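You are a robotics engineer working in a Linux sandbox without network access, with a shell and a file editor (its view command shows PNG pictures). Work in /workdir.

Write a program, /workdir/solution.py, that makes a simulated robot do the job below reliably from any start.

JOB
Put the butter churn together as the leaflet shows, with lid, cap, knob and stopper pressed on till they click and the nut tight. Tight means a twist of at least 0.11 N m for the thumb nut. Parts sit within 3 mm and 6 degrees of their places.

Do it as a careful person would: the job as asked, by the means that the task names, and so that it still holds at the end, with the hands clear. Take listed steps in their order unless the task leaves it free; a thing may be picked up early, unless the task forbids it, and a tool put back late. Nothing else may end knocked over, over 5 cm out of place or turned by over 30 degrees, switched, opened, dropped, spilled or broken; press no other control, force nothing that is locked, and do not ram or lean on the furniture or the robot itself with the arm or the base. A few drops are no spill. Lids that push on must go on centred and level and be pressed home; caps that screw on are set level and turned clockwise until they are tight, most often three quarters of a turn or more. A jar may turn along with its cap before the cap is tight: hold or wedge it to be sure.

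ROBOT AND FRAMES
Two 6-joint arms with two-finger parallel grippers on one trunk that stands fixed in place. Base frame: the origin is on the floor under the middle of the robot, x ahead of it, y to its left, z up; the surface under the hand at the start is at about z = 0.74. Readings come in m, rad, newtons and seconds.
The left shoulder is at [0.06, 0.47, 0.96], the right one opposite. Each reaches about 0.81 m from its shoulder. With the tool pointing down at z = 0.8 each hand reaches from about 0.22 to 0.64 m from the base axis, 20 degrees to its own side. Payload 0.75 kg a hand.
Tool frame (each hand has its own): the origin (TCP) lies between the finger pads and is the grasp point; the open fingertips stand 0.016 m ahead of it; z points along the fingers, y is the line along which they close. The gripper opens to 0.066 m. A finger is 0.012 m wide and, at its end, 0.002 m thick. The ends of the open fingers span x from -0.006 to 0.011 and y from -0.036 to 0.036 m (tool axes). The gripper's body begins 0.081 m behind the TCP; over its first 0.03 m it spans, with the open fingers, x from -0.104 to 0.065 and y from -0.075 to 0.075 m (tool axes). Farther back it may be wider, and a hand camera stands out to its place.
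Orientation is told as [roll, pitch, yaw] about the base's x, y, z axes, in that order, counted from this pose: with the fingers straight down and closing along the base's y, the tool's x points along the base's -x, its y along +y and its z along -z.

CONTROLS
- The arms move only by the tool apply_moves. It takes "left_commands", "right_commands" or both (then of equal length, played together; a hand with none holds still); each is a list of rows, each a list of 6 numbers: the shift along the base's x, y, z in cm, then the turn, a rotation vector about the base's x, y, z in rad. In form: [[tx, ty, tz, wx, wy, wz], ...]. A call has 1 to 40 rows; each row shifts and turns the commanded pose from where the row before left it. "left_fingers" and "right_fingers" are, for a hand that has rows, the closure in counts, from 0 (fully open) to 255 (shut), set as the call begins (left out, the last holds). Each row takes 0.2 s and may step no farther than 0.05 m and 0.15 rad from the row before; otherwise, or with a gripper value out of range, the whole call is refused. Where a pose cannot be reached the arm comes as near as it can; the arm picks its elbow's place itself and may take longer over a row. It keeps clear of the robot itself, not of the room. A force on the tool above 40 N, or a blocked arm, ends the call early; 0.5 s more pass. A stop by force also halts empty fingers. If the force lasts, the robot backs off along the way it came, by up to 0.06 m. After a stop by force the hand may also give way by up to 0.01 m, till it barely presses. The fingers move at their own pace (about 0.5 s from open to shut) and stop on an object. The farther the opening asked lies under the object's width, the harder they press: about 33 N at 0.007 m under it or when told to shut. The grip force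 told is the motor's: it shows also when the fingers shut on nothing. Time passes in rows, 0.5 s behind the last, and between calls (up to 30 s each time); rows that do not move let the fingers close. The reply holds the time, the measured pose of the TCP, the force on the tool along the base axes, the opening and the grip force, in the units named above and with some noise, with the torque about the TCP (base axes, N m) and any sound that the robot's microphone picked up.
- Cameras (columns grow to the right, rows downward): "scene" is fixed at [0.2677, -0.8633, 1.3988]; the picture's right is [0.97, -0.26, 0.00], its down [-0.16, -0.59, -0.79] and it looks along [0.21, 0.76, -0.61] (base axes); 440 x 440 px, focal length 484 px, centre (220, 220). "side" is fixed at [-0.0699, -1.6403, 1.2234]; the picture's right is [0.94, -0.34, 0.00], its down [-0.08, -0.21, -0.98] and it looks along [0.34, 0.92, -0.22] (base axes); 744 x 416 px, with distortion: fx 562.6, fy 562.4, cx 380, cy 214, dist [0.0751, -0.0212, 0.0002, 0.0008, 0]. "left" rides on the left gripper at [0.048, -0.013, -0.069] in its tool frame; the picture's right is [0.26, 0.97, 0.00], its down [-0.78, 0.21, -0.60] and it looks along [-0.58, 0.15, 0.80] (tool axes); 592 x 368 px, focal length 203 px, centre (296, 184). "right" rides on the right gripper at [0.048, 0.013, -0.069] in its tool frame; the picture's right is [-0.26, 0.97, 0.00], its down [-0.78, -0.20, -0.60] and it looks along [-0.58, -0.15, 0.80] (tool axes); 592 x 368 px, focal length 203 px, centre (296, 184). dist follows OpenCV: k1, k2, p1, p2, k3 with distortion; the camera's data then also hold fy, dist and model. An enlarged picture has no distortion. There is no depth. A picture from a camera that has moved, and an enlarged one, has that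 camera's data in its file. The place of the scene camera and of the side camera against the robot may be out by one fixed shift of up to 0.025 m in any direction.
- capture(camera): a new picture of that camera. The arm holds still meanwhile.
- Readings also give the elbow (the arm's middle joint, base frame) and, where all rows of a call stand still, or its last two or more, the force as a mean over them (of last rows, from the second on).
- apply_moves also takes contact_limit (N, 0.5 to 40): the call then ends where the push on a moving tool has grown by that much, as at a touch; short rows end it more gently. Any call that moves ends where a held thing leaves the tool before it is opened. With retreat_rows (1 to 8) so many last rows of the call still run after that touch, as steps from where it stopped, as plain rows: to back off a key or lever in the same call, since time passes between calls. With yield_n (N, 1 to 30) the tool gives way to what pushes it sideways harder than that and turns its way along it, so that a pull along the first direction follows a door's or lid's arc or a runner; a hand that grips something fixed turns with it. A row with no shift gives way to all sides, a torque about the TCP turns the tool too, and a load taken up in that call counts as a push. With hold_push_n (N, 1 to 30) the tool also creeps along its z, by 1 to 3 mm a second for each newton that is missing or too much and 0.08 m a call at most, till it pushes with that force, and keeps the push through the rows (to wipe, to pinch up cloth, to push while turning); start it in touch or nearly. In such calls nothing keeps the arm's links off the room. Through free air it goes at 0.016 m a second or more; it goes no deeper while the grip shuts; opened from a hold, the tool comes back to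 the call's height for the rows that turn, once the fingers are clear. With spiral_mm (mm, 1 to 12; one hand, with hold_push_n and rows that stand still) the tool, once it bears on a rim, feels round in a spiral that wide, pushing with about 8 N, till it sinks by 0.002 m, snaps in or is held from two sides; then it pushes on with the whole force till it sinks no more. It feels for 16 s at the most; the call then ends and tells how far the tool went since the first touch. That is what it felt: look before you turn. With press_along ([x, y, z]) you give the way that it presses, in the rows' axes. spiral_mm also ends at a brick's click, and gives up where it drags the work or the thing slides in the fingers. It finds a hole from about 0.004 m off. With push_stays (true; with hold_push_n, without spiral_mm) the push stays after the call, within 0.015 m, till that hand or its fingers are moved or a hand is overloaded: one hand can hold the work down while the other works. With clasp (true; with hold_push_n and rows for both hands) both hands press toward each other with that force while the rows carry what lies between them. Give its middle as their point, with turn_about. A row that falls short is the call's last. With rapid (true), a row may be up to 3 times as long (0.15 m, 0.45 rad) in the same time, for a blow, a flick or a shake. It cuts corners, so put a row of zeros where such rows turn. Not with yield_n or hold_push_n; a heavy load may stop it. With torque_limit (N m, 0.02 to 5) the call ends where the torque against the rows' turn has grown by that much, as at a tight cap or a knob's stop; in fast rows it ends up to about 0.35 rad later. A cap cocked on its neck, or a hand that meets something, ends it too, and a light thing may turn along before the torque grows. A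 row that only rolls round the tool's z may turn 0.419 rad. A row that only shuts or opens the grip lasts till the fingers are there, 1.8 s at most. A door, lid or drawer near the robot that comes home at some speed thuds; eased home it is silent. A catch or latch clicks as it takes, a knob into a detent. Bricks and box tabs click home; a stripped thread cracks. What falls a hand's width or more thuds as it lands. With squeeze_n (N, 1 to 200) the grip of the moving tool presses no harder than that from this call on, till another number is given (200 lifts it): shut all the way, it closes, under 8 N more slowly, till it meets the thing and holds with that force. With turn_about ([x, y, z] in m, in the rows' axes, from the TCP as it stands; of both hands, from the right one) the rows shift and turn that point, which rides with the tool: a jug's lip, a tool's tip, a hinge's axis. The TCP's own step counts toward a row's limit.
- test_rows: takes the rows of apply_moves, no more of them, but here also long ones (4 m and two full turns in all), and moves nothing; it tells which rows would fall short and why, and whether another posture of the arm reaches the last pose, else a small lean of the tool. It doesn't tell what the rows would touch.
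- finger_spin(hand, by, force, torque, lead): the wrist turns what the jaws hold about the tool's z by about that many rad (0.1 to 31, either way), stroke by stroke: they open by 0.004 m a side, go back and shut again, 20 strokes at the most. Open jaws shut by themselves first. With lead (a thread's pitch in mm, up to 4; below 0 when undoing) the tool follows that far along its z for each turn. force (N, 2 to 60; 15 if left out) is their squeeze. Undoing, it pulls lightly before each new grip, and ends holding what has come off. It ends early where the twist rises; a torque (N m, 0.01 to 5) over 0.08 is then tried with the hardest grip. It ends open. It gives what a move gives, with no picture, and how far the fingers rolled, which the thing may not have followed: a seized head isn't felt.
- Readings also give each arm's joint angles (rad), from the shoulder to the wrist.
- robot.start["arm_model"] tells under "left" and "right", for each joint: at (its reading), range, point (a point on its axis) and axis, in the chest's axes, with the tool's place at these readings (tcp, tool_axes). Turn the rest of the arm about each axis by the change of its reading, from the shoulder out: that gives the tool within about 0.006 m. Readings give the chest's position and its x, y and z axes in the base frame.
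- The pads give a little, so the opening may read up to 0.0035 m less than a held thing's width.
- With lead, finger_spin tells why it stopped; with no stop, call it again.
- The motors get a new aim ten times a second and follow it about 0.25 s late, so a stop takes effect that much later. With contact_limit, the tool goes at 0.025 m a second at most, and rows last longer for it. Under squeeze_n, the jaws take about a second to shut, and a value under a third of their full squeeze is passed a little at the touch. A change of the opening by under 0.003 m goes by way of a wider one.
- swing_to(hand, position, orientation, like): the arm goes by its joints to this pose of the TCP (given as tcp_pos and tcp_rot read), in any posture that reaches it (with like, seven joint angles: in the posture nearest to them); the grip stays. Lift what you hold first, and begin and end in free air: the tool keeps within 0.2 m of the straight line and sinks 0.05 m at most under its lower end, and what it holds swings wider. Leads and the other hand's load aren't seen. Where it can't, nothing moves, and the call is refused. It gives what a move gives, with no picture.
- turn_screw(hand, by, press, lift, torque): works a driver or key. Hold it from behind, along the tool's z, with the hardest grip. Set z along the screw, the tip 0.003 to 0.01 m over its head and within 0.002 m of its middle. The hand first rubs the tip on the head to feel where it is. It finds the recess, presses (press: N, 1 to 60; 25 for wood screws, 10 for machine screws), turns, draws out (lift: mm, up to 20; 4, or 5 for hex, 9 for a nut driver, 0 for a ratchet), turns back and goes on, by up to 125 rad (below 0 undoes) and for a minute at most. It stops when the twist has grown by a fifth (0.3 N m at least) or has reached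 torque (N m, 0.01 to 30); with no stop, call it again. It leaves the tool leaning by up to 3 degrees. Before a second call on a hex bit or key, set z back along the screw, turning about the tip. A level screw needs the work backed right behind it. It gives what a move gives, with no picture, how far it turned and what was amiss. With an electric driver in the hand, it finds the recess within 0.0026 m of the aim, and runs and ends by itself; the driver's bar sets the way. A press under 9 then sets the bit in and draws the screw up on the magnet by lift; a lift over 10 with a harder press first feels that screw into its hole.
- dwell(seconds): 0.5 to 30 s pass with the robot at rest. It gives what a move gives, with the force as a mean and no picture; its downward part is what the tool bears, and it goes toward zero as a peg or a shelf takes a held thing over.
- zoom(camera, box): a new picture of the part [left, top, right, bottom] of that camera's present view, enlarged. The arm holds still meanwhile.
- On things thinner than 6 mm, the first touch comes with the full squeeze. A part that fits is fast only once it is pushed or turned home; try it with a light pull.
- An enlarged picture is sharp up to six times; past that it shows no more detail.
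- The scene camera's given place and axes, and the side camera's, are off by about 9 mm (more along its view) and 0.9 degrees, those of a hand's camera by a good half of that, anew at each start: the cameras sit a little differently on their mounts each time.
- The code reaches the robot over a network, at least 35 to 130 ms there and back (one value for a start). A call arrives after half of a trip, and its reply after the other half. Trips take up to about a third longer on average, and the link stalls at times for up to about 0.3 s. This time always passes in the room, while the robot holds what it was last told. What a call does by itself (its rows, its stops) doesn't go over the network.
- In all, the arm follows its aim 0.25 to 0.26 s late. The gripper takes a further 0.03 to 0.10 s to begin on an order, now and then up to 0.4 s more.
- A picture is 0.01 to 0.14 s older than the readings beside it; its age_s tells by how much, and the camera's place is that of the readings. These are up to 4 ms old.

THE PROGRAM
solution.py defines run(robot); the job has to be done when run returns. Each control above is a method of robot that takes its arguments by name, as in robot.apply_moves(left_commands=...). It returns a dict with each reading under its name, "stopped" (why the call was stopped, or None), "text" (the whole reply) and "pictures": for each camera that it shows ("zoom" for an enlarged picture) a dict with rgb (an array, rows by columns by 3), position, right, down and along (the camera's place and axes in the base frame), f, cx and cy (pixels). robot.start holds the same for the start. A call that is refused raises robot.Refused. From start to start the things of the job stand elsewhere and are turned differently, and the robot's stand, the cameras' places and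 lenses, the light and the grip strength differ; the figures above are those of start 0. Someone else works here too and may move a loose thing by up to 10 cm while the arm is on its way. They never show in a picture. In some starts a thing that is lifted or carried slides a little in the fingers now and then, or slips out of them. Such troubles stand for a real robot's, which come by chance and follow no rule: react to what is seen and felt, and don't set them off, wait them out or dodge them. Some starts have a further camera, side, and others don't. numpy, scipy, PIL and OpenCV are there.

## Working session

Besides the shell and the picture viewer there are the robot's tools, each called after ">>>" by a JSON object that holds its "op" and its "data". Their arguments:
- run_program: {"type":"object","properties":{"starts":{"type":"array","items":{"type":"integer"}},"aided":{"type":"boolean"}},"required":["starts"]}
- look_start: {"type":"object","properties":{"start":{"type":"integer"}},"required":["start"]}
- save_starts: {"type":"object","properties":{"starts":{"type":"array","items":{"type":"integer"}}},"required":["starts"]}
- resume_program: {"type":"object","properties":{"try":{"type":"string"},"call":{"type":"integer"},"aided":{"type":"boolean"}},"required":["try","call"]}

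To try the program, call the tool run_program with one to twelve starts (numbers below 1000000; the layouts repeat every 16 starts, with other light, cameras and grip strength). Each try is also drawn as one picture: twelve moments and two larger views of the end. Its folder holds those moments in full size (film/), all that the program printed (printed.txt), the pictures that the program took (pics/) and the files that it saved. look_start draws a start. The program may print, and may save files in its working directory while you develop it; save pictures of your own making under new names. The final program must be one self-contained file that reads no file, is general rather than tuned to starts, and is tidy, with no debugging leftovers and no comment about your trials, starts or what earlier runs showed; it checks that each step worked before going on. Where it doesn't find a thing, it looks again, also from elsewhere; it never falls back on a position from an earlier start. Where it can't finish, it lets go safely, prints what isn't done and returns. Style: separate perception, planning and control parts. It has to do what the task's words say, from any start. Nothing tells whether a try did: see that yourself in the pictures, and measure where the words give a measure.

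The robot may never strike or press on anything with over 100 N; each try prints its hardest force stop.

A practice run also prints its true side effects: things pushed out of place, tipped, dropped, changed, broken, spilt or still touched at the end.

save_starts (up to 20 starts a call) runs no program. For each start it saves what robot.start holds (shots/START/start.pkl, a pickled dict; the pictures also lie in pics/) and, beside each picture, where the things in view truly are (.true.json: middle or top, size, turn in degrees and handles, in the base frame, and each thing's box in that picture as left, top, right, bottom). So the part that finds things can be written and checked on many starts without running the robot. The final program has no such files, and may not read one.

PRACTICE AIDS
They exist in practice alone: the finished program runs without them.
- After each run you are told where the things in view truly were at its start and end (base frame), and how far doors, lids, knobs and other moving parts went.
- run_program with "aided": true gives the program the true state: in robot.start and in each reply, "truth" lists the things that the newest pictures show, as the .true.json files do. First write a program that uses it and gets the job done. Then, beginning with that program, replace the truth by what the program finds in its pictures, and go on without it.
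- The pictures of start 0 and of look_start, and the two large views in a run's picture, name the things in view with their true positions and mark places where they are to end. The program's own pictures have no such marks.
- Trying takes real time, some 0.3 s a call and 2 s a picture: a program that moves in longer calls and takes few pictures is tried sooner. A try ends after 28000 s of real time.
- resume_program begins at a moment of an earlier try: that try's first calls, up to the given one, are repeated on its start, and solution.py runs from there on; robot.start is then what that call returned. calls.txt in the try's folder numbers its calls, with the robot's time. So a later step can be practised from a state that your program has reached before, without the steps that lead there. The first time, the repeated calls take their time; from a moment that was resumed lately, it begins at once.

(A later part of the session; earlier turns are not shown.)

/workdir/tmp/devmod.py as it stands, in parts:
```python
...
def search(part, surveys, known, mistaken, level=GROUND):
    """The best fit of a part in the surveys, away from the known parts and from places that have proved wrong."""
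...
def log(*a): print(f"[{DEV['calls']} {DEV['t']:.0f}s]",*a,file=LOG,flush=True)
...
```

```bash
cd /workdir; grep -v "truth [^p]\|  lean" runs/054_start91/log.txt | sed -n '/===== paddle/,$p' | cut -c1-170 | head -70; grep -c . runs/054_start91/log.txt
```

```text
[119 200s] ===== paddle
[124 217s] sight paddle 0.63 0.99 n302 [449.8  55.3 737.2] tilt 2.5 yaw 139.4 v19
[129 220s] sight paddle 0.16 0.19 n317 [437.2  35.3 740.7] tilt 7.2 yaw 138.2 v21
[129 220s] SETBACK the paddle is not where it was 
[129 220s]    truth paddle [0.435, 0.004, 0.767] 149.0 tilt 110 [0.689, 0.845]
[135 231s] scout paddle 0.46 0.91 m0.44 n154 [434.8  24.8 757.8] tilt 66.4 yaw -2.3 err[ -9 -46  20] T110 cpu 28
[143 248s] closer paddle 0.40 0.95 m0.39 n338 [433.5  41.2 758.3] tilt 70.5 yaw 10.3 err[ -3 -32  16] T110 v27
[148 271s] scout paddle 0.60 0.98 m0.59 n323 [420.6 -66.3 794.2] tilt 109.1 yaw -34.5 err[-6 -1  3] T110 cpu 38
[156 282s] sight paddle 0.60 1.00 n280 [424.5 -74.8 793.7] tilt 110.1 yaw -35.4 v33
[159 291s] sight paddle 0.54 1.00 n200 [431.2 -65.5 792.6] tilt 109.7 yaw -32.7 v34
[161 295s] sight paddle 0.49 1.00 n303 [426.7 -64.4 792.1] tilt 109.9 yaw -32.8 v35
[161 295s]   miss [-1.65  3.81 -0.55] 0.3
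[163 298s] sight paddle 0.49 0.98 n305 [427.  -64.6 791.9] tilt 109.8 yaw -32.7 v36
[163 298s]   miss [-0.83 -0.16 -0.53] 0.3
[165 301s]   gripped 0.0091 20.7 [-116.1    0.6   54.4] tilt 109.9 yaw 61.1 [-0.64  0.81  1.54 -1.1   0.61  1.89]
[169 303s]   load 0.37 1.00 [-116.3   -0.9   53.7] tilt 109.6 yaw 61.5 0.009 v39
[169 303s] SETBACK the jar is not where it was 
[169 303s]    truth paddle [0.437, 0.005, 0.789] 149.0 tilt 109 [0.711, 0.866]
[175 322s] churn jar 0.73 m0.69 [240.8  92.3 740.2] tilt 0.2 yaw -0.5 err[-3  3  0] T0
[177 324s] sight jar 0.75 0.86 n712 [240.8  92.  737.1] tilt 0.2 yaw 59.5 v40
[180 329s] sight jar 0.78 0.96 n693 [240.7  89.2 736.9] tilt 0.4 yaw 58.9 v41
[181 329s] way in inf None []
[181 329s] SETBACK the jar is too far away to be lifted 
[181 329s]    truth paddle [0.342, 0.474, 1.013] -55.0 tilt 68 [0.933, 1.092]
[187 338s] sight jar 0.78 0.97 n691 [240.6  90.7 737.3] tilt 0.0 yaw 59.1 v42
[188 338s] way in inf None []
[188 338s] SETBACK the jar is too far away to be lifted 
[188 338s]    truth paddle [0.342, 0.474, 1.013] -54.0 tilt 68 [0.934, 1.093]
[194 348s] sight jar 0.78 0.95 n691 [240.6  90.8 737.8] tilt 0.0 yaw 59.1 v43
[195 348s] way in inf None []
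[195 348s] SETBACK the jar is too far away to be lifted 
[195 348s]    truth paddle [0.342, 0.474, 1.014] -54.0 tilt 68 [0.934, 1.093]
[201 357s] sight jar 0.78 1.00 n692 [240.4  90.8 737.5] tilt 0.0 yaw 59.1 v44
[202 357s] way in inf None []
[202 357s] SETBACK the jar is too far away to be lifted 
[202 357s]    truth paddle [0.342, 0.474, 1.014] -54.0 tilt 68 [0.934, 1.094]
[208 366s] sight jar 0.77 0.88 n691 [240.7  91.1 737.6] tilt 0.0 yaw 59.1 v45
[209 366s] way in inf None []
[209 366s] SETBACK the jar is too far away to be lifted 
[209 366s]    truth paddle [0.342, 0.474, 1.014] -54.0 tilt 68 [0.934, 1.094]
[217 395s]   load 0.35 0.99 [-118.1   -0.4   56.1] tilt 109.3 yaw 61.6 0.009 v48
[219 401s]   lower 4.0 [-4.52  0.14 19.23] [-4.3  1.6  6.6]
[220 403s]   lower 4.0 [-4.93  0.34 15.44] [-5.6 -0.5  6.2]
[221 405s]   lower 4.0 [-4.92  0.89 11.38] [-6.1 -1.4  6.6]
[222 407s]   lower 4.0 [-4.79  1.36 10.33] [-7.3  5.8 19.1]
[224 410s]   opened [ 3.3 -1.9 -3.4] [274.7 355.4 754.8] 0.0198
[226 420s] END ['jar'] cpu 62
214
```

```bash
cd /workdir; for s in 130 137 138; do echo "== $s"; grep -v "truth\|  lean" runs/056_start$s/log.txt | sed -n '/===== lid/,/SETBACK.*\(into the jar\|reach\|its place\)/p' | grep -v "sight\|INSPECT" | cut -c1-150 | head -48; done
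```

```text
== 130
[124 191s] ===== lid
[134 211s]   miss [-1.29  0.57 -2.71] 0.4
[136 213s]   miss [-1.5  -0.81 -1.17] 0.3
[138 216s]   miss [-0.62  0.64 -0.02] 0.4
[140 219s]   gripped 0.009 25.1 [  3.4 -38.7  47.9] tilt 179.9 yaw 89.6 [-0.29  0.66  1.5   0.    0.98  0.54]
[142 221s]   load 0.69 0.83 [  2.9 -37.8  47.2] tilt 180.0 yaw 89.7 0.009 v36
[142 221s] aside [0.11 0.   0.  ] 1.228293871075127
[144 229s]   load 0.68 0.75 [  2.8 -37.8  47.3] tilt 179.9 yaw 89.7 0.009 v37
[148 233s] seen [[265.91   6.1  869.36]
 [265.14   6.59 895.9 ]] [[266.41   4.79 869.6 ]
 [265.69   5.25 896.14]]
[149 236s]   miss [ 0.04  0.14 -3.98] 0.8
[150 238s]   miss [-1.47  0.33  3.02] 0.5
[151 240s]   miss [-0.48  0.72  0.42] 0.5
[152 240s]   load 0.69 0.76 [  2.8 -37.7  47.4] tilt 179.8 yaw 89.7 0.009 v41
[153 243s]   lower 8.0 [ 1.6  -0.59 11.4 ] [-0.2  0.2  6. ]
[154 245s]   lower 8.0 [ 2.06 -2.89 10.17] [0.9 0.5 8.7]
[155 245s]   load 0.67 0.69 [  2.7 -39.1  45.7] tilt 177.9 yaw 89.6 0.0091 v42
[155 245s]   REL lid 0.012 [ 2.39 -1.93 -0.14] [268.6   2.  896.2] tilt 2.7 yaw 179.8
[157 247s]   load 0.68 0.73 [  2.5 -38.   47. ] tilt 179.7 yaw 89.3 0.009 v43
[157 247s]   miss [1.97 1.61 0.05] 1.0
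[158 250s]   miss [ 0.84 -2.01  0.55] 0.4
[159 252s]   miss [ 0.1  -0.83  0.65] 0.4
[160 252s]   load 0.69 0.74 [  2.5 -38.   47. ] tilt 179.8 yaw 89.3 0.009 v44
[161 254s]   lower 8.0 [ 1.73 -2.2   9.94] [ 2.6 -7.6  8.5]
[162 256s]   lower 8.0 [ 1.89 -2.98  7.99] [-2.8  6.4  3.1]
[163 256s]   load 0.67 0.69 [  2.5 -40.3  44. ] tilt 175.6 yaw 88.0 0.0098 v45
[163 256s]   REL lid 0.012 [ 5.23 -2.25 -0.99] [271.5   1.7 895.4] tilt 4.9 yaw -178.6
[165 258s]   load 0.67 0.78 [  2.1 -38.   46.7] tilt 178.4 yaw 87.2 0.0094 v46
[165 258s]   miss [ 4.18 -1.69  0.91] 3.0
[166 261s]   miss [ 0.63  0.43 -2.04] 0.2
[167 261s]   load 0.68 0.73 [  2.1 -37.9  46.7] tilt 178.4 yaw 87.2 0.0094 v47
[168 263s]   lower 8.0 [ 2.28 -0.81 12.07] [ 1.3 -5.1  5.5]
[169 266s]   lower 8.0 [ 3.33 -3.03  9.62] [-0.6  3.5  6.4]
[170 268s]   lower 8.0 [ 3.28 -3.4   6.94] [ 0.9 -0.5  6.8]
[171 270s]   lower 8.0 [ 2.8  -3.18  2.96] [-0.7  3.1  5.3]
[172 272s]   lower 5.0 [ 2.87 -2.77  7.02] [  6.1 -17.7   5.8]
[173 272s]   load 0.66 0.74 [  1.6 -40.2  42.6] tilt 173.9 yaw 83.9 0.0097 v48
[173 272s]   REL lid 0.012 [ 3.87  0.42 -1.03] [270.1   4.3 895.3] tilt 6.0 yaw -176.7
[175 274s]   load 0.66 0.80 [  1.  -37.7  45.5] tilt 176.0 yaw 83.1 0.0092 v49
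[175 274s]   miss [-0.26 -3.29 -2.63] 5.1
[176 276s]   miss [ 1.21 -1.62  1.8 ] 0.2
[177 278s]   miss [-0.26 -0.37 -0.3 ] 0.2
[178 278s]   load 0.67 0.73 [  0.9 -37.7  45.5] tilt 176.0 yaw 83.1 0.0092 v50
[179 281s]   lower 8.0 [0.64 0.03 7.15] [-3.5  6.5 -0.8]
[180 283s]   lower 8.0 [ 2.32 -2.53  4.65] [  6.8 -18.9   4.3]
[181 285s]   lower 6.6 [ 2.12 -3.03  3.55] [ 2.3 -4.5 10.2]
[182 285s]   load 0.67 0.70 [  0.6 -38.6  44.3] tilt 175.6 yaw 82.6 0.0092 v51
== 137
[150 230s] ===== lid
[159 245s]   miss [-1.12 -0.05 -3.  ] 0.5
[161 248s]   miss [-1.16  0.92  1.97] 0.7
[163 250s]   miss [-0.25 -0.52 -1.47] 0.3
[165 253s]   gripped 0.0092 31.2 [ 3.2 38.5 49.4] tilt 179.8 yaw -90.1 [-0.06  1.03  0.77 -0.06  1.34 -1.01]
[167 255s]   load 0.74 0.85 [ 3.4 37.9 48.8] tilt 179.4 yaw -89.9 0.0092 v42
[167 255s] aside [0.09 0.   0.  ] 0.68830371466192
[169 263s]   load 0.73 0.82 [ 3.4 37.8 49. ] tilt 179.4 yaw -90.0 0.0092 v43
[173 267s] SETBACK the two views of the jar do not agree 
[176 272s] aside [0.09 0.   0.  ] 0.6881353796488192
[178 274s]   load 0.72 0.80 [ 3.4 37.8 49. ] tilt 179.3 yaw -89.9 0.0092 v47
[182 278s] seen [[274.     2.03 870.83]
 [273.55   1.81 897.86]] [[270.01   7.67 870.74]
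 [269.48   7.55 897.78]]
[183 281s]   miss [-0.15  0.24 -6.24] 0.4
[184 283s]   miss [ 0.41 -0.57  1.47] 0.2
[185 283s]   load 0.73 0.88 [ 3.4 37.7 49.1] tilt 179.2 yaw -89.9 0.0092 v51
[186 285s]   lower 8.0 [ 0.81  0.23 10.14] [-1.4  5.3  3. ]
[187 287s]   lower 8.0 [ 2.5  -1.47  9.15] [ 1.4 -4.2  8.6]
[188 287s]   load 0.73 0.90 [ 3.2 38.6 48. ] tilt 178.8 yaw -90.0 0.0092 v52
[188 287s]   REL lid 0.012 [ 2.58 -1.51 -1.66] [268.   11.8 896. ] tilt 1.9 yaw 179.7
[190 289s]   load 0.72 0.90 [ 3.2 38.  48.8] tilt 179.0 yaw -90.1 0.0092 v53
[190 289s]   miss [-1.39 -0.88 -1.35] 1.0
[191 292s]   miss [ 0.45  1.38 -1.83] 0.3
[192 292s]   load 0.72 0.90 [ 3.2 37.9 48.9] tilt 179.0 yaw -90.1 0.0092 v54
[193 294s]   lower 8.0 [ 0.45 -0.26 10.48] [-0.3  1.7  3.9]
[194 297s]   lower 8.0 [ 1.89 -1.83  6.72] [ 1.9 -4.7  9.6]
[195 299s]   lower 8.0 [ 1.99 -3.25  4.18] [ 3.7 -7.3 10.6]
[196 301s]   lower 6.2 [ 0.44 -2.35 -0.18] [0.2 0.3 3.6]
[197 301s]   load 0.73 1.00 [ 0.1 38.2 47.7] tilt 167.5 yaw -96.7 0.0094 v55
[197 301s]   REL lid 0.012 [  2.31  -5.55 -10.49] [267.7   7.7 887.2] tilt 12.1 yaw -173.4
[199 303s]   load 0.75 1.00 [ 0.4 37.6 48.4] tilt 167.6 yaw -97.1 0.0094 v56
[199 303s]   miss [-6.07  1.34 -2.13] 13.9
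[200 306s]   miss [-0.58 -0.25  0.  ] 0.4
[201 306s]   load 0.75 0.95 [ 0.4 37.6 48.6] tilt 167.6 yaw -97.1 0.0094 v57
[202 308s]   lower 8.0 [0.88 0.7  8.27] [ 0.7 -2.9  3.5]
[203 310s]   lower 8.0 [2.25 0.22 1.42] [ 2.3 -5.8  6.7]
[204 312s]   lower 3.4 [ 2.65 -0.16  1.14] [  8.2 -22.6   2.8]
[205 312s]   load 0.75 0.97 [ 0.4 38.1 47.9] tilt 166.5 yaw -98.2 0.0094 v58
[205 312s]   REL lid 0.012 [  2.43   1.71 -10.06] [267.8  15.  887.6] tilt 2.0 yaw -179.1
[205 312s]   miss [  3.01   0.99 -11.78] 2.2
[206 314s]   miss [ 1.5   2.38 -8.34] 1.2
[207 317s]   miss [ 0.05  0.22 -4.81] 0.5
[208 319s]   miss [ 1.1   1.66 -2.44] 0.5
[209 319s]   load 0.80 0.92 [-8.3 41.2 40.7] tilt 152.8 yaw -97.0 0.0101 v59
[209 319s]   miss [ 0.14  1.11 -3.99] 14.5
[210 322s]   miss [ 2.18 -0.88 -4.15] 0.3
[211 324s]   miss [ 3.26  1.7  -3.63] 0.8
== 138
[116 203s] ===== lid
[126 223s]   miss [-0.52 -0.82 -2.71] 0.5
[128 225s]   miss [-0.91 -0.61 -0.68] 0.4
[130 229s]   gripped 0.0091 31.6 [  3.8 -37.2  48.8] tilt 179.6 yaw 90.1 [-0.45  0.67  1.48 -0.01  1.02 -0.69]
[132 231s]   load 0.65 0.90 [  3.  -37.9  47.2] tilt 179.3 yaw 90.1 0.0091 v30
[132 231s] aside [0.09 0.   0.  ] 1.1134634740638178
[134 238s]   load 0.65 0.87 [  2.9 -37.9  47.3] tilt 179.4 yaw 90.1 0.0091 v31
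[138 241s] seen [[276.33   0.   865.59]
 [275.59   0.71 891.34]] [[275.7   -0.76 863.05]
 [274.98  -0.08 888.8 ]]
[139 244s]   miss [ 1.25 -0.39 -6.71] 0.8
[140 246s]   miss [-0.59  1.48  2.07] 0.9
[141 248s]   miss [ 1.13 -0.43  0.72] 0.1
[142 248s]   load 0.67 0.87 [  2.9 -37.8  47.3] tilt 179.4 yaw 90.1 0.0091 v35
[143 251s]   lower 8.0 [-2.32  0.08  9.94] [  5.9 -15.7  -1.8]
[144 253s]   lower 8.0 [-3.52  0.02  2.48] [ 0.8 -5.   2.8]
[145 255s]   lower 4.5 [-2.56  0.43 -0.78] [ 0.4 -3.2  3.2]
[146 255s]   load 0.67 0.89 [  2.9 -37.8  47.3] tilt 179.4 yaw 90.1 0.0091 v36
[146 255s]   REL lid 0.012 [ -1.03   0.98 -13.26] [273.4   0.1 873. ] tilt 0.3 yaw -179.9
[146 255s]   miss [-1.47  1.57 -8.67] 0.3
[147 258s]   miss [ 1.21  1.73 -0.57] 0.3
[148 260s]   miss [-0.62  1.6  -0.78] 0.1
[149 262s]   miss [-0.25  0.63 -0.47] 0.3
[150 262s]   load 0.65 0.88 [  4.3 -37.7  45.7] tilt 179.0 yaw 90.1 0.0091 v37
[150 262s]   miss [-0.17 -1.06 -1.89] 1.4
[151 265s]   miss [-0.56 -0.97  0.28] 0.3
[152 265s]   load 0.66 0.87 [  4.5 -37.7  45.8] tilt 178.7 yaw 90.3 0.0091 v38
[153 267s]   lower 8.0 [ 1.07 -0.29  8.94] [-0.3  6.7  4.8]
[154 269s]   lower 8.0 [ 1.54 -2.33  8.02] [ 4.7 -8.  14.1]
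[155 269s]   load 0.63 0.87 [  1.  -37.8  45.3] tilt 178.6 yaw 85.3 0.0091 v39
[155 269s]   REL lid 0.009000000000000001 [ 2.92  1.71 -0.46] [278.    0.2 860.1] tilt 1.2 yaw -174.9
[157 271s]   load 0.66 0.87 [  0.6 -37.8  45.4] tilt 178.6 yaw 84.8 0.009 v40
[157 271s]   miss [ 2.02  0.84 -2.55] 5.5
[158 274s]   miss [ 2.99  2.37 -2.79] 0.6
[159 276s]   miss [ 1.46  0.11 -0.86] 0.5
[160 276s]   load 0.61 0.83 [  1.3 -37.7  45.4] tilt 175.8 yaw 83.1 0.0093 v41
[161 278s]   lower 8.0 [-0.23 -0.18  8.92] [-7.1 18.   1.6]
[162 281s]   lower 8.0 [-0.26 -1.02  8.16] [ 2.4 -6.2 16.3]
[163 281s]   load 0.61 0.81 [ -0.7 -37.9  45. ] tilt 175.3 yaw 79.9 0.0093 v42
[163 281s]   REL lid 0.009000000000000001 [ 3.19  1.25 -0.31] [278.3  -0.3 860.2] tilt 1.2 yaw -176.4
[165 283s]   load 0.64 0.82 [ -0.5 -37.4  45.4] tilt 175.0 yaw 79.8 0.0093 v43
[165 283s]   miss [ 1.63 -2.   -2.46] 3.6
[166 285s]   miss [ 1.03  1.74 -2.96] 0.4
[167 287s]   miss [-0.39 -0.47 -0.24] 0.2
[168 287s]   load 0.59 0.84 [  4.2 -37.4  45.3] tilt 168.9 yaw 81.9 0.0093 v44
[168 287s]   miss [-0.55 -1.48 -0.03] 6.2
[169 290s]   miss [ 0.2   2.21 -3.42] 0.6
[170 292s]   miss [ 0.93 -1.92  3.26] 0.3
```

```bash
cd /workdir; python3 - <<'E'
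import glob,re
for run in ('047','048','049','050','051','053','054','055','056'):
    out=[]
    for f in sorted(glob.glob(f'runs/{run}_*/log.txt')):
        t=open(f).read()
        m=re.search(r'(\d+)s\] ===== lid(.*?)(?:(\d+)s\] CHECKPOINT lid|\Z)',t,re.S)
        if not m: continue
        b=m.group(2)
        out.append(f"{f.split('start')[1].split('/')[0]}:{(int(m.group(3))-int(m.group(1))) if m.group(3) else 'X'}s/r{b.count('REL lid')}"+('!'*b.count('SETBACK')))
    print(run,' '.join(out))
E
diff <(sed -n '/def fit_lid/,/def measure_square/p' src_052/g_job.py) /dev/null | cut -c3-
```

```text
047 11:86s/r1 14:66s/r1 2:87s/r1 20:75s/r1 22:83s/r1 26:82s/r1 30:72s/r1 4:83s/r1 6:86s/r1 7:78s/r1 8:86s/r1 9:86s/r1
048 11:88s/r1 16:78s/r1 19:77s/r1 21:77s/r1 23:73s/r1 27:95s/r1 28:85s/r1 33:90s/r1 42:83s/r1 45:87s/r1 47:70s/r1 7:74s/r1
049 11:86s/r1 16:78s/r1 19:73s/r1 21:74s/r1 22:80s/r1 23:140s/r2!! 27:90s/r1 28:81s/r1 33:92s/r1 45:77s/r1 47:77s/r1 7:77s/r1
050 48:76s/r1 49:90s/r1 50:110s/r1! 51:71s/r1 52:76s/r1 53:78s/r1 54:90s/r1 56:90s/r1 57:85s/r1 58:92s/r1 61:80s/r1 62:73s/r1
051 19:75s/r1 49:84s/r1 53:232s/r2!! 54:86s/r1 57:82s/r1 61:81s/r1 64:74s/r1 66:85s/r1 68:114s/r1! 71:76s/r1 74:94s/r1 75:80s/r1
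053 23:102s/r4 53:118s/r5 76:107s/r3 77:135s/r6 79:111s/r5 80:261s/r8! 81:97s/r3
054 78:78s/r2 82:131s/r2 83:89s/r2 84:80s/r2 85:70s/r2 86:76s/r2 87:179s/r2 88:101s/r2! 89:90s/r2 90:86s/r2 92:85s/r2
055 100:123s/r2 117:80s/r2 120:86s/r2 121:92s/r2 122:131s/r2 94:79s/r2 98:96s/r2 99:74s/r2
056 130:185s/r7! 131:72s/r2 132:87s/r2 133:87s/r2 134:91s/r2 135:95s/r2 136:89s/r2 137:208s/r5!! 138:234s/r6! 139:83s/r2 140:92s/r2
44d0
    def fit_lid(self):
        if LID not in self.room.built:
            self.lay_lid()
        self.press_from_above(LID)
        self.secure(LID)
        self.measure_square(self.worker)

    def lay_lid(self):
        """The lid hides the jar, so the jar is measured from two places aside, and its place inferred for between."""
        room, hand = self.room, self.fetch(LID)
        turned = turn(Z * self.LID_TURN)

        def hand_at(point, height):
            return hand.hand_for(pose(point + Z * height, turned))

        over = hand_at(room.places[JAR][:3, 3], 0.172)
        aside = min(circle(12), key=lambda way: sum(hand.doubt_from(shifted(over, way * offset), JAR, Z * JAR.height)
                                                    for offset in (0.11, 0.055)))
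        hand.travel(shifted(over, aside * 0.11))
        hand.check_load()
        hand.sight(JAR, 0.02)
        self.inspect(hand, PADDLE)
        seen = [[carry(room.places[part], Z * part.height) for part in (JAR, PADDLE)]]
        hand.move(shifted(over, aside * 0.055))
        hand.sight(JAR, 0.008)
        seen.append([carry(room.places[part], Z * part.height) for part in (JAR, PADDLE)])
        rim, pin = 2 * np.array(seen[1]) - np.array(seen[0])
        log('seen', np.array(seen) * 1e3, rim * 1e3, pin * 1e3)  #dev
        hand.move(hand_at(pin, 0.012))
        hand.line_up(lambda: pose(pin + Z * 0.004, turned), 1.5)
        hand.move(hand_at(pin, -0.012), pace=0.003)
        hand.line_up(lambda: pose(rim + Z * 0.004, turned), 1.2)
        hand.lower(pose(rim - Z * 0.009, turned))
        hand.check_load()
        log('  REL lid', (hand.load[:3, 3] - rim) * 1e3, fmt(hand.load)); TR('lid', 'jar', 'paddle')  #dev
        askew = hand.load[2, 3] > rim[2] - 0.0015 or angle_between(hand.load[:3, 2], Z) > 3 * DEG
        if askew and not hand.has_clicked():
            raise Setback("the lid does not go into the jar")
        hand.let_go()
        shift = room.places[LID][:3, 3] - room.seat(LID)[:3, 3]
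        room.places.update({part: shifted(room.places[part], shift) for part in (JAR, PADDLE)})
        room.add(LID)

    def measure_square(self, hand):
```

```bash
cd /workdir; python3 - <<'E'
import glob,re
import numpy as np
np.set_printoptions(suppress=True,precision=1,linewidth=200)
num=lambda s:np.array(re.findall(r'-?\d+\.?\d*(?:e-?\d+)?',s),float)
for run in ('054','055','056'):
    for f in sorted(glob.glob(f'runs/{run}_*/log.txt')):
        t=open(f).read()
        m=re.search(r'===== lid(.*?)(?:CHECKPOINT lid|\Z)',t,re.S)
        if not m: continue
        b=m.group(1)
        for k,x in enumerate(re.finditer(r'(?:seen (\[\[.*?\]\]) (\[\[.*?\]\]))|(?:REL lid (\S+) (\[.*?\]) (\[.*?\]) tilt (\S+).*?truth lid (\[.*?\]) \S+ tilt (\d+).*?truth jar (\[.*?\]).*?truth paddle (\[.*?\]) \S+ tilt (\d+))',b,re.S)):
            if x.group(1):
                far,near=num(x.group(1)).reshape(2,3),num(x.group(2)).reshape(2,3); print(f.split('/')[1],'near-far',(near-far)[0],'pin-rim',(near[1]-near[0])[:2],re.findall(r'aside (\[.*?\])',b[:x.start()])[-1]); continue
            d,rel,pos,tilt,tl,tt,tj,tp,pt=x.groups()[2:]
            if run=='056' and k<7 or k==1: print('     ',d[:5],'rel',num(rel),'tilt',tilt,tt,'true lid-jar',(num(tl)-num(tj))*1e3,'pad-jar',(num(tp)-num(tj))[:2]*1e3,pt)
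E
```

```text
054_start78 near-far [ 0.4  0.3 -0.4] pin-rim [-1.  -1.4] [0.09 0.   0.  ]
      0.012 rel [  0.7  -1.4 -11.3] tilt 0.1 0 true lid-jar [  0.  -4. 105.] pad-jar [ 0. -2.] 1
054_start82 near-far [ 0.5 -1.1  0.6] pin-rim [-0.6  0.2] [0.11 0.   0.  ]
      0.012 rel [ -0.8  -0.1 -15.1] tilt 0.2 0 true lid-jar [ -1.   1. 103.] pad-jar [0. 0.] 0
054_start83 near-far [ 0.   0.3 -0.5] pin-rim [-0.4 -0.1] [0.09 0.   0.  ]
      0.012 rel [  0.4   0.9 -13.2] tilt 0.4 0 true lid-jar [  0.   0. 106.] pad-jar [0. 0.] 0
054_start84 near-far [ 0.4  0.1 -0.9] pin-rim [-0.5 -0.7] [0.1  0.05 0.  ]
      0.012 rel [ -0.1  -0.2 -14.3] tilt 0.1 0 true lid-jar [  0.  -1. 103.] pad-jar [0. 0.] 0
054_start85 near-far [ 0.3 -2.3 -0.4] pin-rim [-0.4 -0.3] [0.09 0.   0.  ]
      0.012 rel [  0.9  -0.2 -13.3] tilt 0.2 0 true lid-jar [  1.  -1. 105.] pad-jar [0. 0.] 0
054_start86 near-far [-0.4  2.4 -0.4] pin-rim [-0.7  0.3] [0.11 0.   0.  ]
      0.012 rel [ -0.3   1.1 -15.3] tilt 0.1 0 true lid-jar [ -2.   1. 104.] pad-jar [-1.  0.] 0
054_start87 near-far [ 0.8 -1.6 -0.1] pin-rim [-0.9 -0.6] [0.11 0.   0.  ]
      0.012 rel [  0.6  -0.  -12.1] tilt 0.1 0 true lid-jar [  1.  -1. 105.] pad-jar [0. 1.] 0
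054_start88 near-far [ 0.1  0.8 -0. ] pin-rim [-1.3  0.8] [0.09 0.   0.  ]
      0.012 rel [ -0.5  -0.4 -13.2] tilt 0.2 0 true lid-jar [ -2.   0. 105.] pad-jar [0. 0.] 1
054_start89 near-far [0.3 0.3 0.1] pin-rim [ 0.  -0.4] [0.09 0.   0.  ]
      0.012 rel [  1.5  -0.8 -12.1] tilt 0.2 0 true lid-jar [  2.  -2. 107.] pad-jar [0. 0.] 0
054_start90 near-far [ 0.7  0.3 -0.2] pin-rim [-0.9  0.5] [0.09 0.   0.  ]
      0.012 rel [ -1.5  -0.9 -12.6] tilt 0.2 0 true lid-jar [ -2.  -1. 105.] pad-jar [-1.  0.] 0
054_start92 near-far [-0.1 -1.7  0.3] pin-rim [-1.1  0.8] [0.09 0.   0.  ]
      0.012 rel [ -0.8   1.5 -14.7] tilt 0.2 0 true lid-jar [ -2.   2. 103.] pad-jar [-1.  0.] 1
055_start100 near-far [ 0.9 -1.  -0.4] pin-rim [-0. -0.] [0.11 0.   0.  ]
      0.012 rel [ -0.1   1.3 -14.1] tilt 0.5 0 true lid-jar [  1.   1. 105.] pad-jar [0. 1.] 0
055_start117 near-far [ 0.4 -2.6  0. ] pin-rim [-0.7 -0.7] [0.11 0.   0.  ]
      0.012 rel [ -1.6  -1.1 -12.8] tilt 0.2 0 true lid-jar [ -1.  -2. 106.] pad-jar [0. 0.] 0
055_start120 near-far [ 0.6  0.7 -0.1] pin-rim [-0.4 -0.2] [0.1  0.05 0.  ]
      0.012 rel [ -0.5   0.7 -13.7] tilt 0.2 0 true lid-jar [  0.   1. 105.] pad-jar [0. 0.] 0
055_start121 near-far [ 0.3  0.8 -0.2] pin-rim [-0.4  0.1] [0.09 0.   0.  ]
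      0.012 rel [ -0.6  -0.1 -17.5] tilt 0.5 0 true lid-jar [ -1.   0. 101.] pad-jar [0. 0.] 0
055_start122 near-far [ 0.6  0.4 -0.1] pin-rim [-2.4  3.4] [0.11 0.   0.  ]
      0.012 rel [ -1.2  -1.8 -11.8] tilt 0.2 0 true lid-jar [ -4.   1. 105.] pad-jar [-1.  0.] 1
055_start94 near-far [ 0.6 -0.3 -0.3] pin-rim [-0.7 -0.8] [0.09 0.   0.  ]
      0.012 rel [ -0.9  -0.5 -15. ] tilt 0.2 0 true lid-jar [ -2.  -3. 102.] pad-jar [ 0. -1.] 1
055_start98 near-far [ 0.8 -1.2  0.1] pin-rim [-0.3  0.2] [0.11 0.   0.  ]
      0.012 rel [ -0.5  -1.1 -14.1] tilt 0.3 1 true lid-jar [  0.   0. 105.] pad-jar [0. 0.] 0
055_start99 near-far [ 0.1  0.3 -0.6] pin-rim [-1.1 -0.3] [0.11 0.   0.  ]
      0.012 rel [  0.    0.5 -13.3] tilt 0.3 0 true lid-jar [ -1.   0. 104.] pad-jar [0. 0.] 0
056_start130 near-far [ 0.5 -1.3  0.2] pin-rim [-0.7  0.5] [0.11 0.   0.  ]
      0.012 rel [ 2.4 -1.9 -0.1] tilt 2.7 2 true lid-jar [  1.  -1. 118.] pad-jar [ 5. -1.] 5
      0.012 rel [ 5.2 -2.2 -1. ] tilt 4.9 5 true lid-jar [  3.  -1. 117.] pad-jar [ 5. -2.] 5
      0.012 rel [ 3.9  0.4 -1. ] tilt 6.0 6 true lid-jar [  1.   3. 117.] pad-jar [ 6. -3.] 6
      0.012 rel [ 0.1 -2.3 -7. ] tilt 2.1 2 true lid-jar [ -2.  -1. 111.] pad-jar [ 5. -3.] 6
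      0.012 rel [ 6.2 -2.9 -1.9] tilt 10.8 11 true lid-jar [  0.  -2. 116.] pad-jar [ 7. -3.] 7
056_start130 near-far [ 0.2 -1.2  0.2] pin-rim [ 6.8 -1.9] [0.11 0.   0.  ]
056_start131 near-far [ 0.1 -0.1 -0.8] pin-rim [-0.5  0.1] [0.09 0.   0.  ]
      0.012 rel [  0.6   0.3 -14.4] tilt 0.3 0 true lid-jar [  0.  -1. 104.] pad-jar [-1.  0.] 0
      0.009 rel [ 1.2  0.7 -4.4] tilt 1.0 1 true lid-jar [ 0.  0. 87.] pad-jar [0. 0.] 0
056_start132 near-far [ 0.9 -0.8 -0.4] pin-rim [-0.5 -0.2] [0.11 0.   0.  ]
      0.012 rel [  0.   -0.4 -11.8] tilt 0.3 0 true lid-jar [  1.  -2. 107.] pad-jar [0. 0.] 0
      0.009 rel [-0.5  0.5 -5. ] tilt 0.7 1 true lid-jar [ 0. -1. 87.] pad-jar [0. 0.] 0
056_start133 near-far [ 0.9 -2.1  0. ] pin-rim [-0.5 -0.1] [0.11 0.   0.  ]
      0.012 rel [  0.9  -0.3 -10. ] tilt 0.2 0 true lid-jar [  1.  -1. 108.] pad-jar [0. 0.] 0
      0.009 rel [-0.8 -0.  -4.8] tilt 0.1 0 true lid-jar [ 0.  0. 87.] pad-jar [0. 0.] 0
056_start134 near-far [-0.3  2.6 -0.1] pin-rim [-0.6  0.4] [0.11 0.   0.  ]
      0.012 rel [ -0.    1.4 -13.7] tilt 0.2 0 true lid-jar [ -1.   2. 106.] pad-jar [0. 0.] 0
      0.009 rel [ 1.4 -0.1 -5.9] tilt 0.5 0 true lid-jar [ 0.  0. 87.] pad-jar [0. 0.] 0
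056_start135 near-far [ 0.6 -1.6  0.5] pin-rim [-1. -1.] [0.11 0.   0.  ]
      0.012 rel [  0.6   0.2 -13.5] tilt 0.1 0 true lid-jar [  1.  -2. 105.] pad-jar [0. 0.] 0
      0.009 rel [-0.9  0.9 -5.7] tilt 1.1 1 true lid-jar [ 0.  0. 87.] pad-jar [0. 0.] 0
056_start136 near-far [ 0.3  0.3 -0.2] pin-rim [-1.1  0.6] [0.11 0.   0.  ]
      0.012 rel [ -0.8   0.8 -14.5] tilt 0.5 1 true lid-jar [ -2.   1. 104.] pad-jar [-1.  0.] 0
      0.009 rel [ 1.1 -1.4 -5.8] tilt 1.3 1 true lid-jar [ 0. -1. 87.] pad-jar [0. 0.] 0
056_start137 near-far [-4.   5.6 -0.1] pin-rim [-0.5 -0.1] [0.09 0.   0.  ]
      0.012 rel [ 2.6 -1.5 -1.7] tilt 1.9 3 true lid-jar [ -7.   9. 118.] pad-jar [ 1. -1.] 1
      0.012 rel [  2.3  -5.5 -10.5] tilt 12.1 14 true lid-jar [ -7.  10. 108.] pad-jar [ 2. -3.] 3
      0.012 rel [  2.4   1.7 -10.1] tilt 2.0 4 true lid-jar [ -6.  12. 110.] pad-jar [ 3. -4.] 4
056_start137 near-far [ 0.1 -0.4 -0.1] pin-rim [3.5 3.6] [0.11 0.   0.  ]
      0.012 rel [  0.6   0.3 -12.1] tilt 0.2 0 true lid-jar [  4.   4. 107.] pad-jar [2. 2.] 2
      0.009 rel [ 1.  -0.1 -5.2] tilt 1.4 1 true lid-jar [ 0.  0. 87.] pad-jar [0. 0.] 0
056_start138 near-far [-0.6 -0.8 -2.5] pin-rim [-0.7  0.7] [0.09 0.   0.  ]
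      0.012 rel [ -1.    1.  -13.3] tilt 0.3 1 true lid-jar [ -5.  -1. 100.] pad-jar [-2. -1.] 2
      0.009 rel [ 2.9  1.7 -0.5] tilt 1.2 1 true lid-jar [-1. -1. 87.] pad-jar [0. 0.] 0
      0.009 rel [ 3.2  1.2 -0.3] tilt 1.2 1 true lid-jar [ 0. -1. 87.] pad-jar [0. 0.] 0
      0.009 rel [-0.4  0.8  6.9] tilt 1.3 1 true lid-jar [-4. -1. 93.] pad-jar [-2. -1.] 2
056_start138 near-far [ 0.7  0.5 -0.6] pin-rim [-5.1 -1.3] [0.09 0.   0.  ]
      0.012 rel [ -0.2   0.4 -12.8] tilt 0.0 0 true lid-jar [ -5.  -1. 105.] pad-jar [-3.  0.] 3
056_start139 near-far [-0.3 -4.1  0.4] pin-rim [-1.1  0.8] [0.11 0.   0.  ]
      0.012 rel [ -0.9   0.2 -15.5] tilt 0.5 0 true lid-jar [ -1.   1. 103.] pad-jar [0. 0.] 0
      0.009 rel [ 0.  -0.9 -5.7] tilt 0.6 0 true lid-jar [ 1.  0. 87.] pad-jar [0. 1.] 0
056_start140 near-far [ 0.1 -4.5  0.4] pin-rim [-0.5  0.2] [0.11 0.   0.  ]
      0.012 rel [  0.8  -0.8 -15.9] tilt 0.3 1 true lid-jar [  1.   0. 103.] pad-jar [0. 0.] 0
      0.009 rel [ 0.7 -0.6 -5.3] tilt 1.2 1 true lid-jar [ 0.  0. 87.] pad-jar [0. 0.] 0
```

```bash
cd /workdir; grep -n "v3[0-4]" runs/056_start138/log.txt | cut -c1-120; python3 tools.py tmp/o.png 3 1 runs/056_start137/v044.jpg runs/056_start137/v046.jpg runs/056_start137/v050.jpg runs/056_start138/v032.jpg runs/056_start138/v034.jpg runs/056_start130/v040.jpg; cat src/c_fit.py | sed -n 60,162p
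```

```text
80:[132 231s]   load 0.65 0.90 [  3.  -37.9  47.2] tilt 179.3 yaw 90.1 0.0091 v30
82:[134 238s]   load 0.65 0.87 [  2.9 -37.9  47.3] tilt 179.4 yaw 90.1 0.0091 v31
83:[135 238s] sight jar 0.69 0.50 n240 [278.8   2.9 735.1] tilt 1.1 yaw -14.4 v32
85:[136 238s]   INSPECT paddle 0.62 0.98 n223 [ 0.1  0.1 -0.2] tilt 0.4 yaw -88.8 v33
87:[138 241s] sight jar 0.75 0.50 n97 [276.8   3.8 733.1] tilt 1.3 yaw -14.5 v34
        """Offsets and strengths of the strongest colour steps across each edge point."""
        image = self.blurred(round(max(0.6, 0.55 * pace), 1))
        offsets = np.arange(-reach - 2, reach + 3) * pace
        across = pixels[:, None] + offsets[None, :, None] * normals[:, None]
        aside = (normals[:, ::-1] * [1, -1])[:, None] * max(pace, 1.2)
        lines = [cv2.remap(image, (across + k * aside).astype(np.float32), None, cv2.INTER_LINEAR,
                           borderMode=cv2.BORDER_REPLICATE) for k in (-1, 0, 1)]
        mean = sum(lines) / 3
        slope = np.sqrt(np.mean((mean[:, 2:] - mean[:, :-2]) ** 2, axis=2))
        sideways = np.sqrt(np.mean((lines[2] - lines[0])[:, 2:-2] ** 2, axis=2)) * pace / max(pace, 1.2)
        left, middle, right = slope[:, :-2], slope[:, 1:-1], slope[:, 2:]
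        peak = (middle > left) & (middle >= right) & (middle > 1.3 * sideways)
        faint = max(0.02, 2.5 * np.median(slope.min(axis=1) + np.quantile(slope, 0.3, axis=1)))
        strength = np.where(peak, middle ** 2 / (middle ** 2 + (1.5 * faint) ** 2), 0)
        place = offsets[2:-2] + pace * 0.5 * (left - right) / np.minimum(left - 2 * middle + right, -1e-6) * peak
        best = np.argsort(-middle * peak, axis=1)[:, :most]
        return np.take_along_axis(place, best, 1), np.take_along_axis(strength, best, 1)


def camera_pose(picture):
    axes = Rotation.from_matrix(np.array([picture["right"], picture["down"], picture["along"]]).T)
    return pose(picture["position"], axes.as_matrix())


class Fit:
    """A fitted pose, the share of the edges that were found, and the pose's uncertainty."""

    def __init__(self, frame, score=0.0, count=0, spread_of_pose=None):
        self.frame, self.score, self.count, self.covariance = frame, score, count, spread_of_pose
        self.colour, self.shown, self.hand = 0.5, 1.0, None

    @property
    def merit(self):
        return self.score * (0.5 + 0.5 * self.colour) * min(1.0, self.count / 40)

    def doubt(self, point=(0, 0, 0)):
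        """Standard deviation of a point of the thing, in its worst direction."""
        if self.covariance is None:
            return np.inf
        rates = np.hstack([np.eye(3), np.cross(np.eye(3), np.asarray(point, float)).T])
        return float(np.sqrt(np.linalg.eigvalsh(rates @ self.covariance @ rates.T)[-1]))


def fit_pose(shape, guess, views, search=2 * MM, freedom=(20 * MM, 0.3, 0.3), anchor=None):
    """Moves a shape from a guess until its edges lie on the pictures' edges.

    freedom says how far the place, the lean and the spin may differ from the anchor's.
    A thing that changes between the views has a list of shapes.
    """
    shapes = shape if isinstance(shape, list) else [shape] * len(views)
    frame, anchor = guess.copy(), guess if anchor is None else anchor
    stiffness = np.diag(1 / np.repeat(freedom, (3, 2, 1)) ** 2)
    finest = min(1 / view.scale(frame[:3, 3]) for view in views)
    widths = [search]
    while widths[-1] > 3.5 * finest:
        widths.append(widths[-1] * 0.55)
    for width in widths + [widths[-1]]:
        matches = []
        for view, shown in zip(views, shapes):
            points, pixels, normals = view.edges(shown, frame)
            scales = view.scale(carry(frame, points))
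            near = scales > 1.45 * scales.min(initial=np.inf)
            for group in (near, ~near):
                if group.sum() >= 8:
                    scale = scales[group].mean()
                    offsets, strengths = view.steps(pixels[group], normals[group], max(0.8, width * scale / 7))
                    found = np.sum(pixels[group] * normals[group], axis=1)[:, None] + offsets
                    matches.append((view, points[group], normals[group], found, strengths,
                                    max(0.7, width * scale / 4), scale))
        if not matches:
            return Fit(guess)
        linear = [(*edge_misses(view, frame, points, normals, found), strengths, sigma)
                  for view, points, normals, found, strengths, sigma, _ in matches]
        homeward = np.r_[frame[:3, :3].T @ (anchor[:3, 3] - frame[:3, 3]),
                         turn_vector(frame[:3, :3].T @ anchor[:3, :3])]
        step = np.zeros(6)
        for ease in (1.6, 1.2, 1.0, 0.8):
            normal, pull = stiffness.copy(), stiffness @ homeward
            for misses, rates, strengths, sigma in linear:
                likely = strengths * np.exp(-0.5 * ((misses - (rates @ step)[:, None]) / (sigma * ease)) ** 2)
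                weights = likely / (likely.sum(axis=1, keepdims=True) + 0.15) / (sigma * ease) ** 2
                normal += rates.T @ (rates * weights.sum(axis=1)[:, None])
                pull += rates.T @ np.sum(weights * misses, axis=1)
            step = np.linalg.solve(normal, pull)
        frame = frame @ pose(step[:3], turn(step[3:]))
    hits = []
    for view, points, normals, found, strengths, _, scale in matches:
        misses, _ = edge_misses(view, frame, points, normals, found)
        hits.append(np.max(strengths * np.exp(-0.5 * (misses / max(0.9, 0.18 * MM * scale)) ** 2), axis=1))
    hits = np.concatenate(hits)
    return Fit(frame, float(hits.mean()), len(hits), np.linalg.inv(normal))


def edge_misses(view, frame, points, normals, found):
    """Pixels from each edge point to its candidates, and how they change with the pose."""
    seen = inverse(view.camera) @ frame
    local = carry(seen, points)
    flat = local[:, :2] / local[:, 2:]
    misses = found - np.sum((view.centre + view.f * flat) * normals, axis=1)[:, None]
    gradient = view.f / local[:, 2:] * np.c_[normals, -np.sum(normals * flat, axis=1)] @ seen[:3, :3]
    return misses, np.hstack([gradient, np.cross(points, gradient)])
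```

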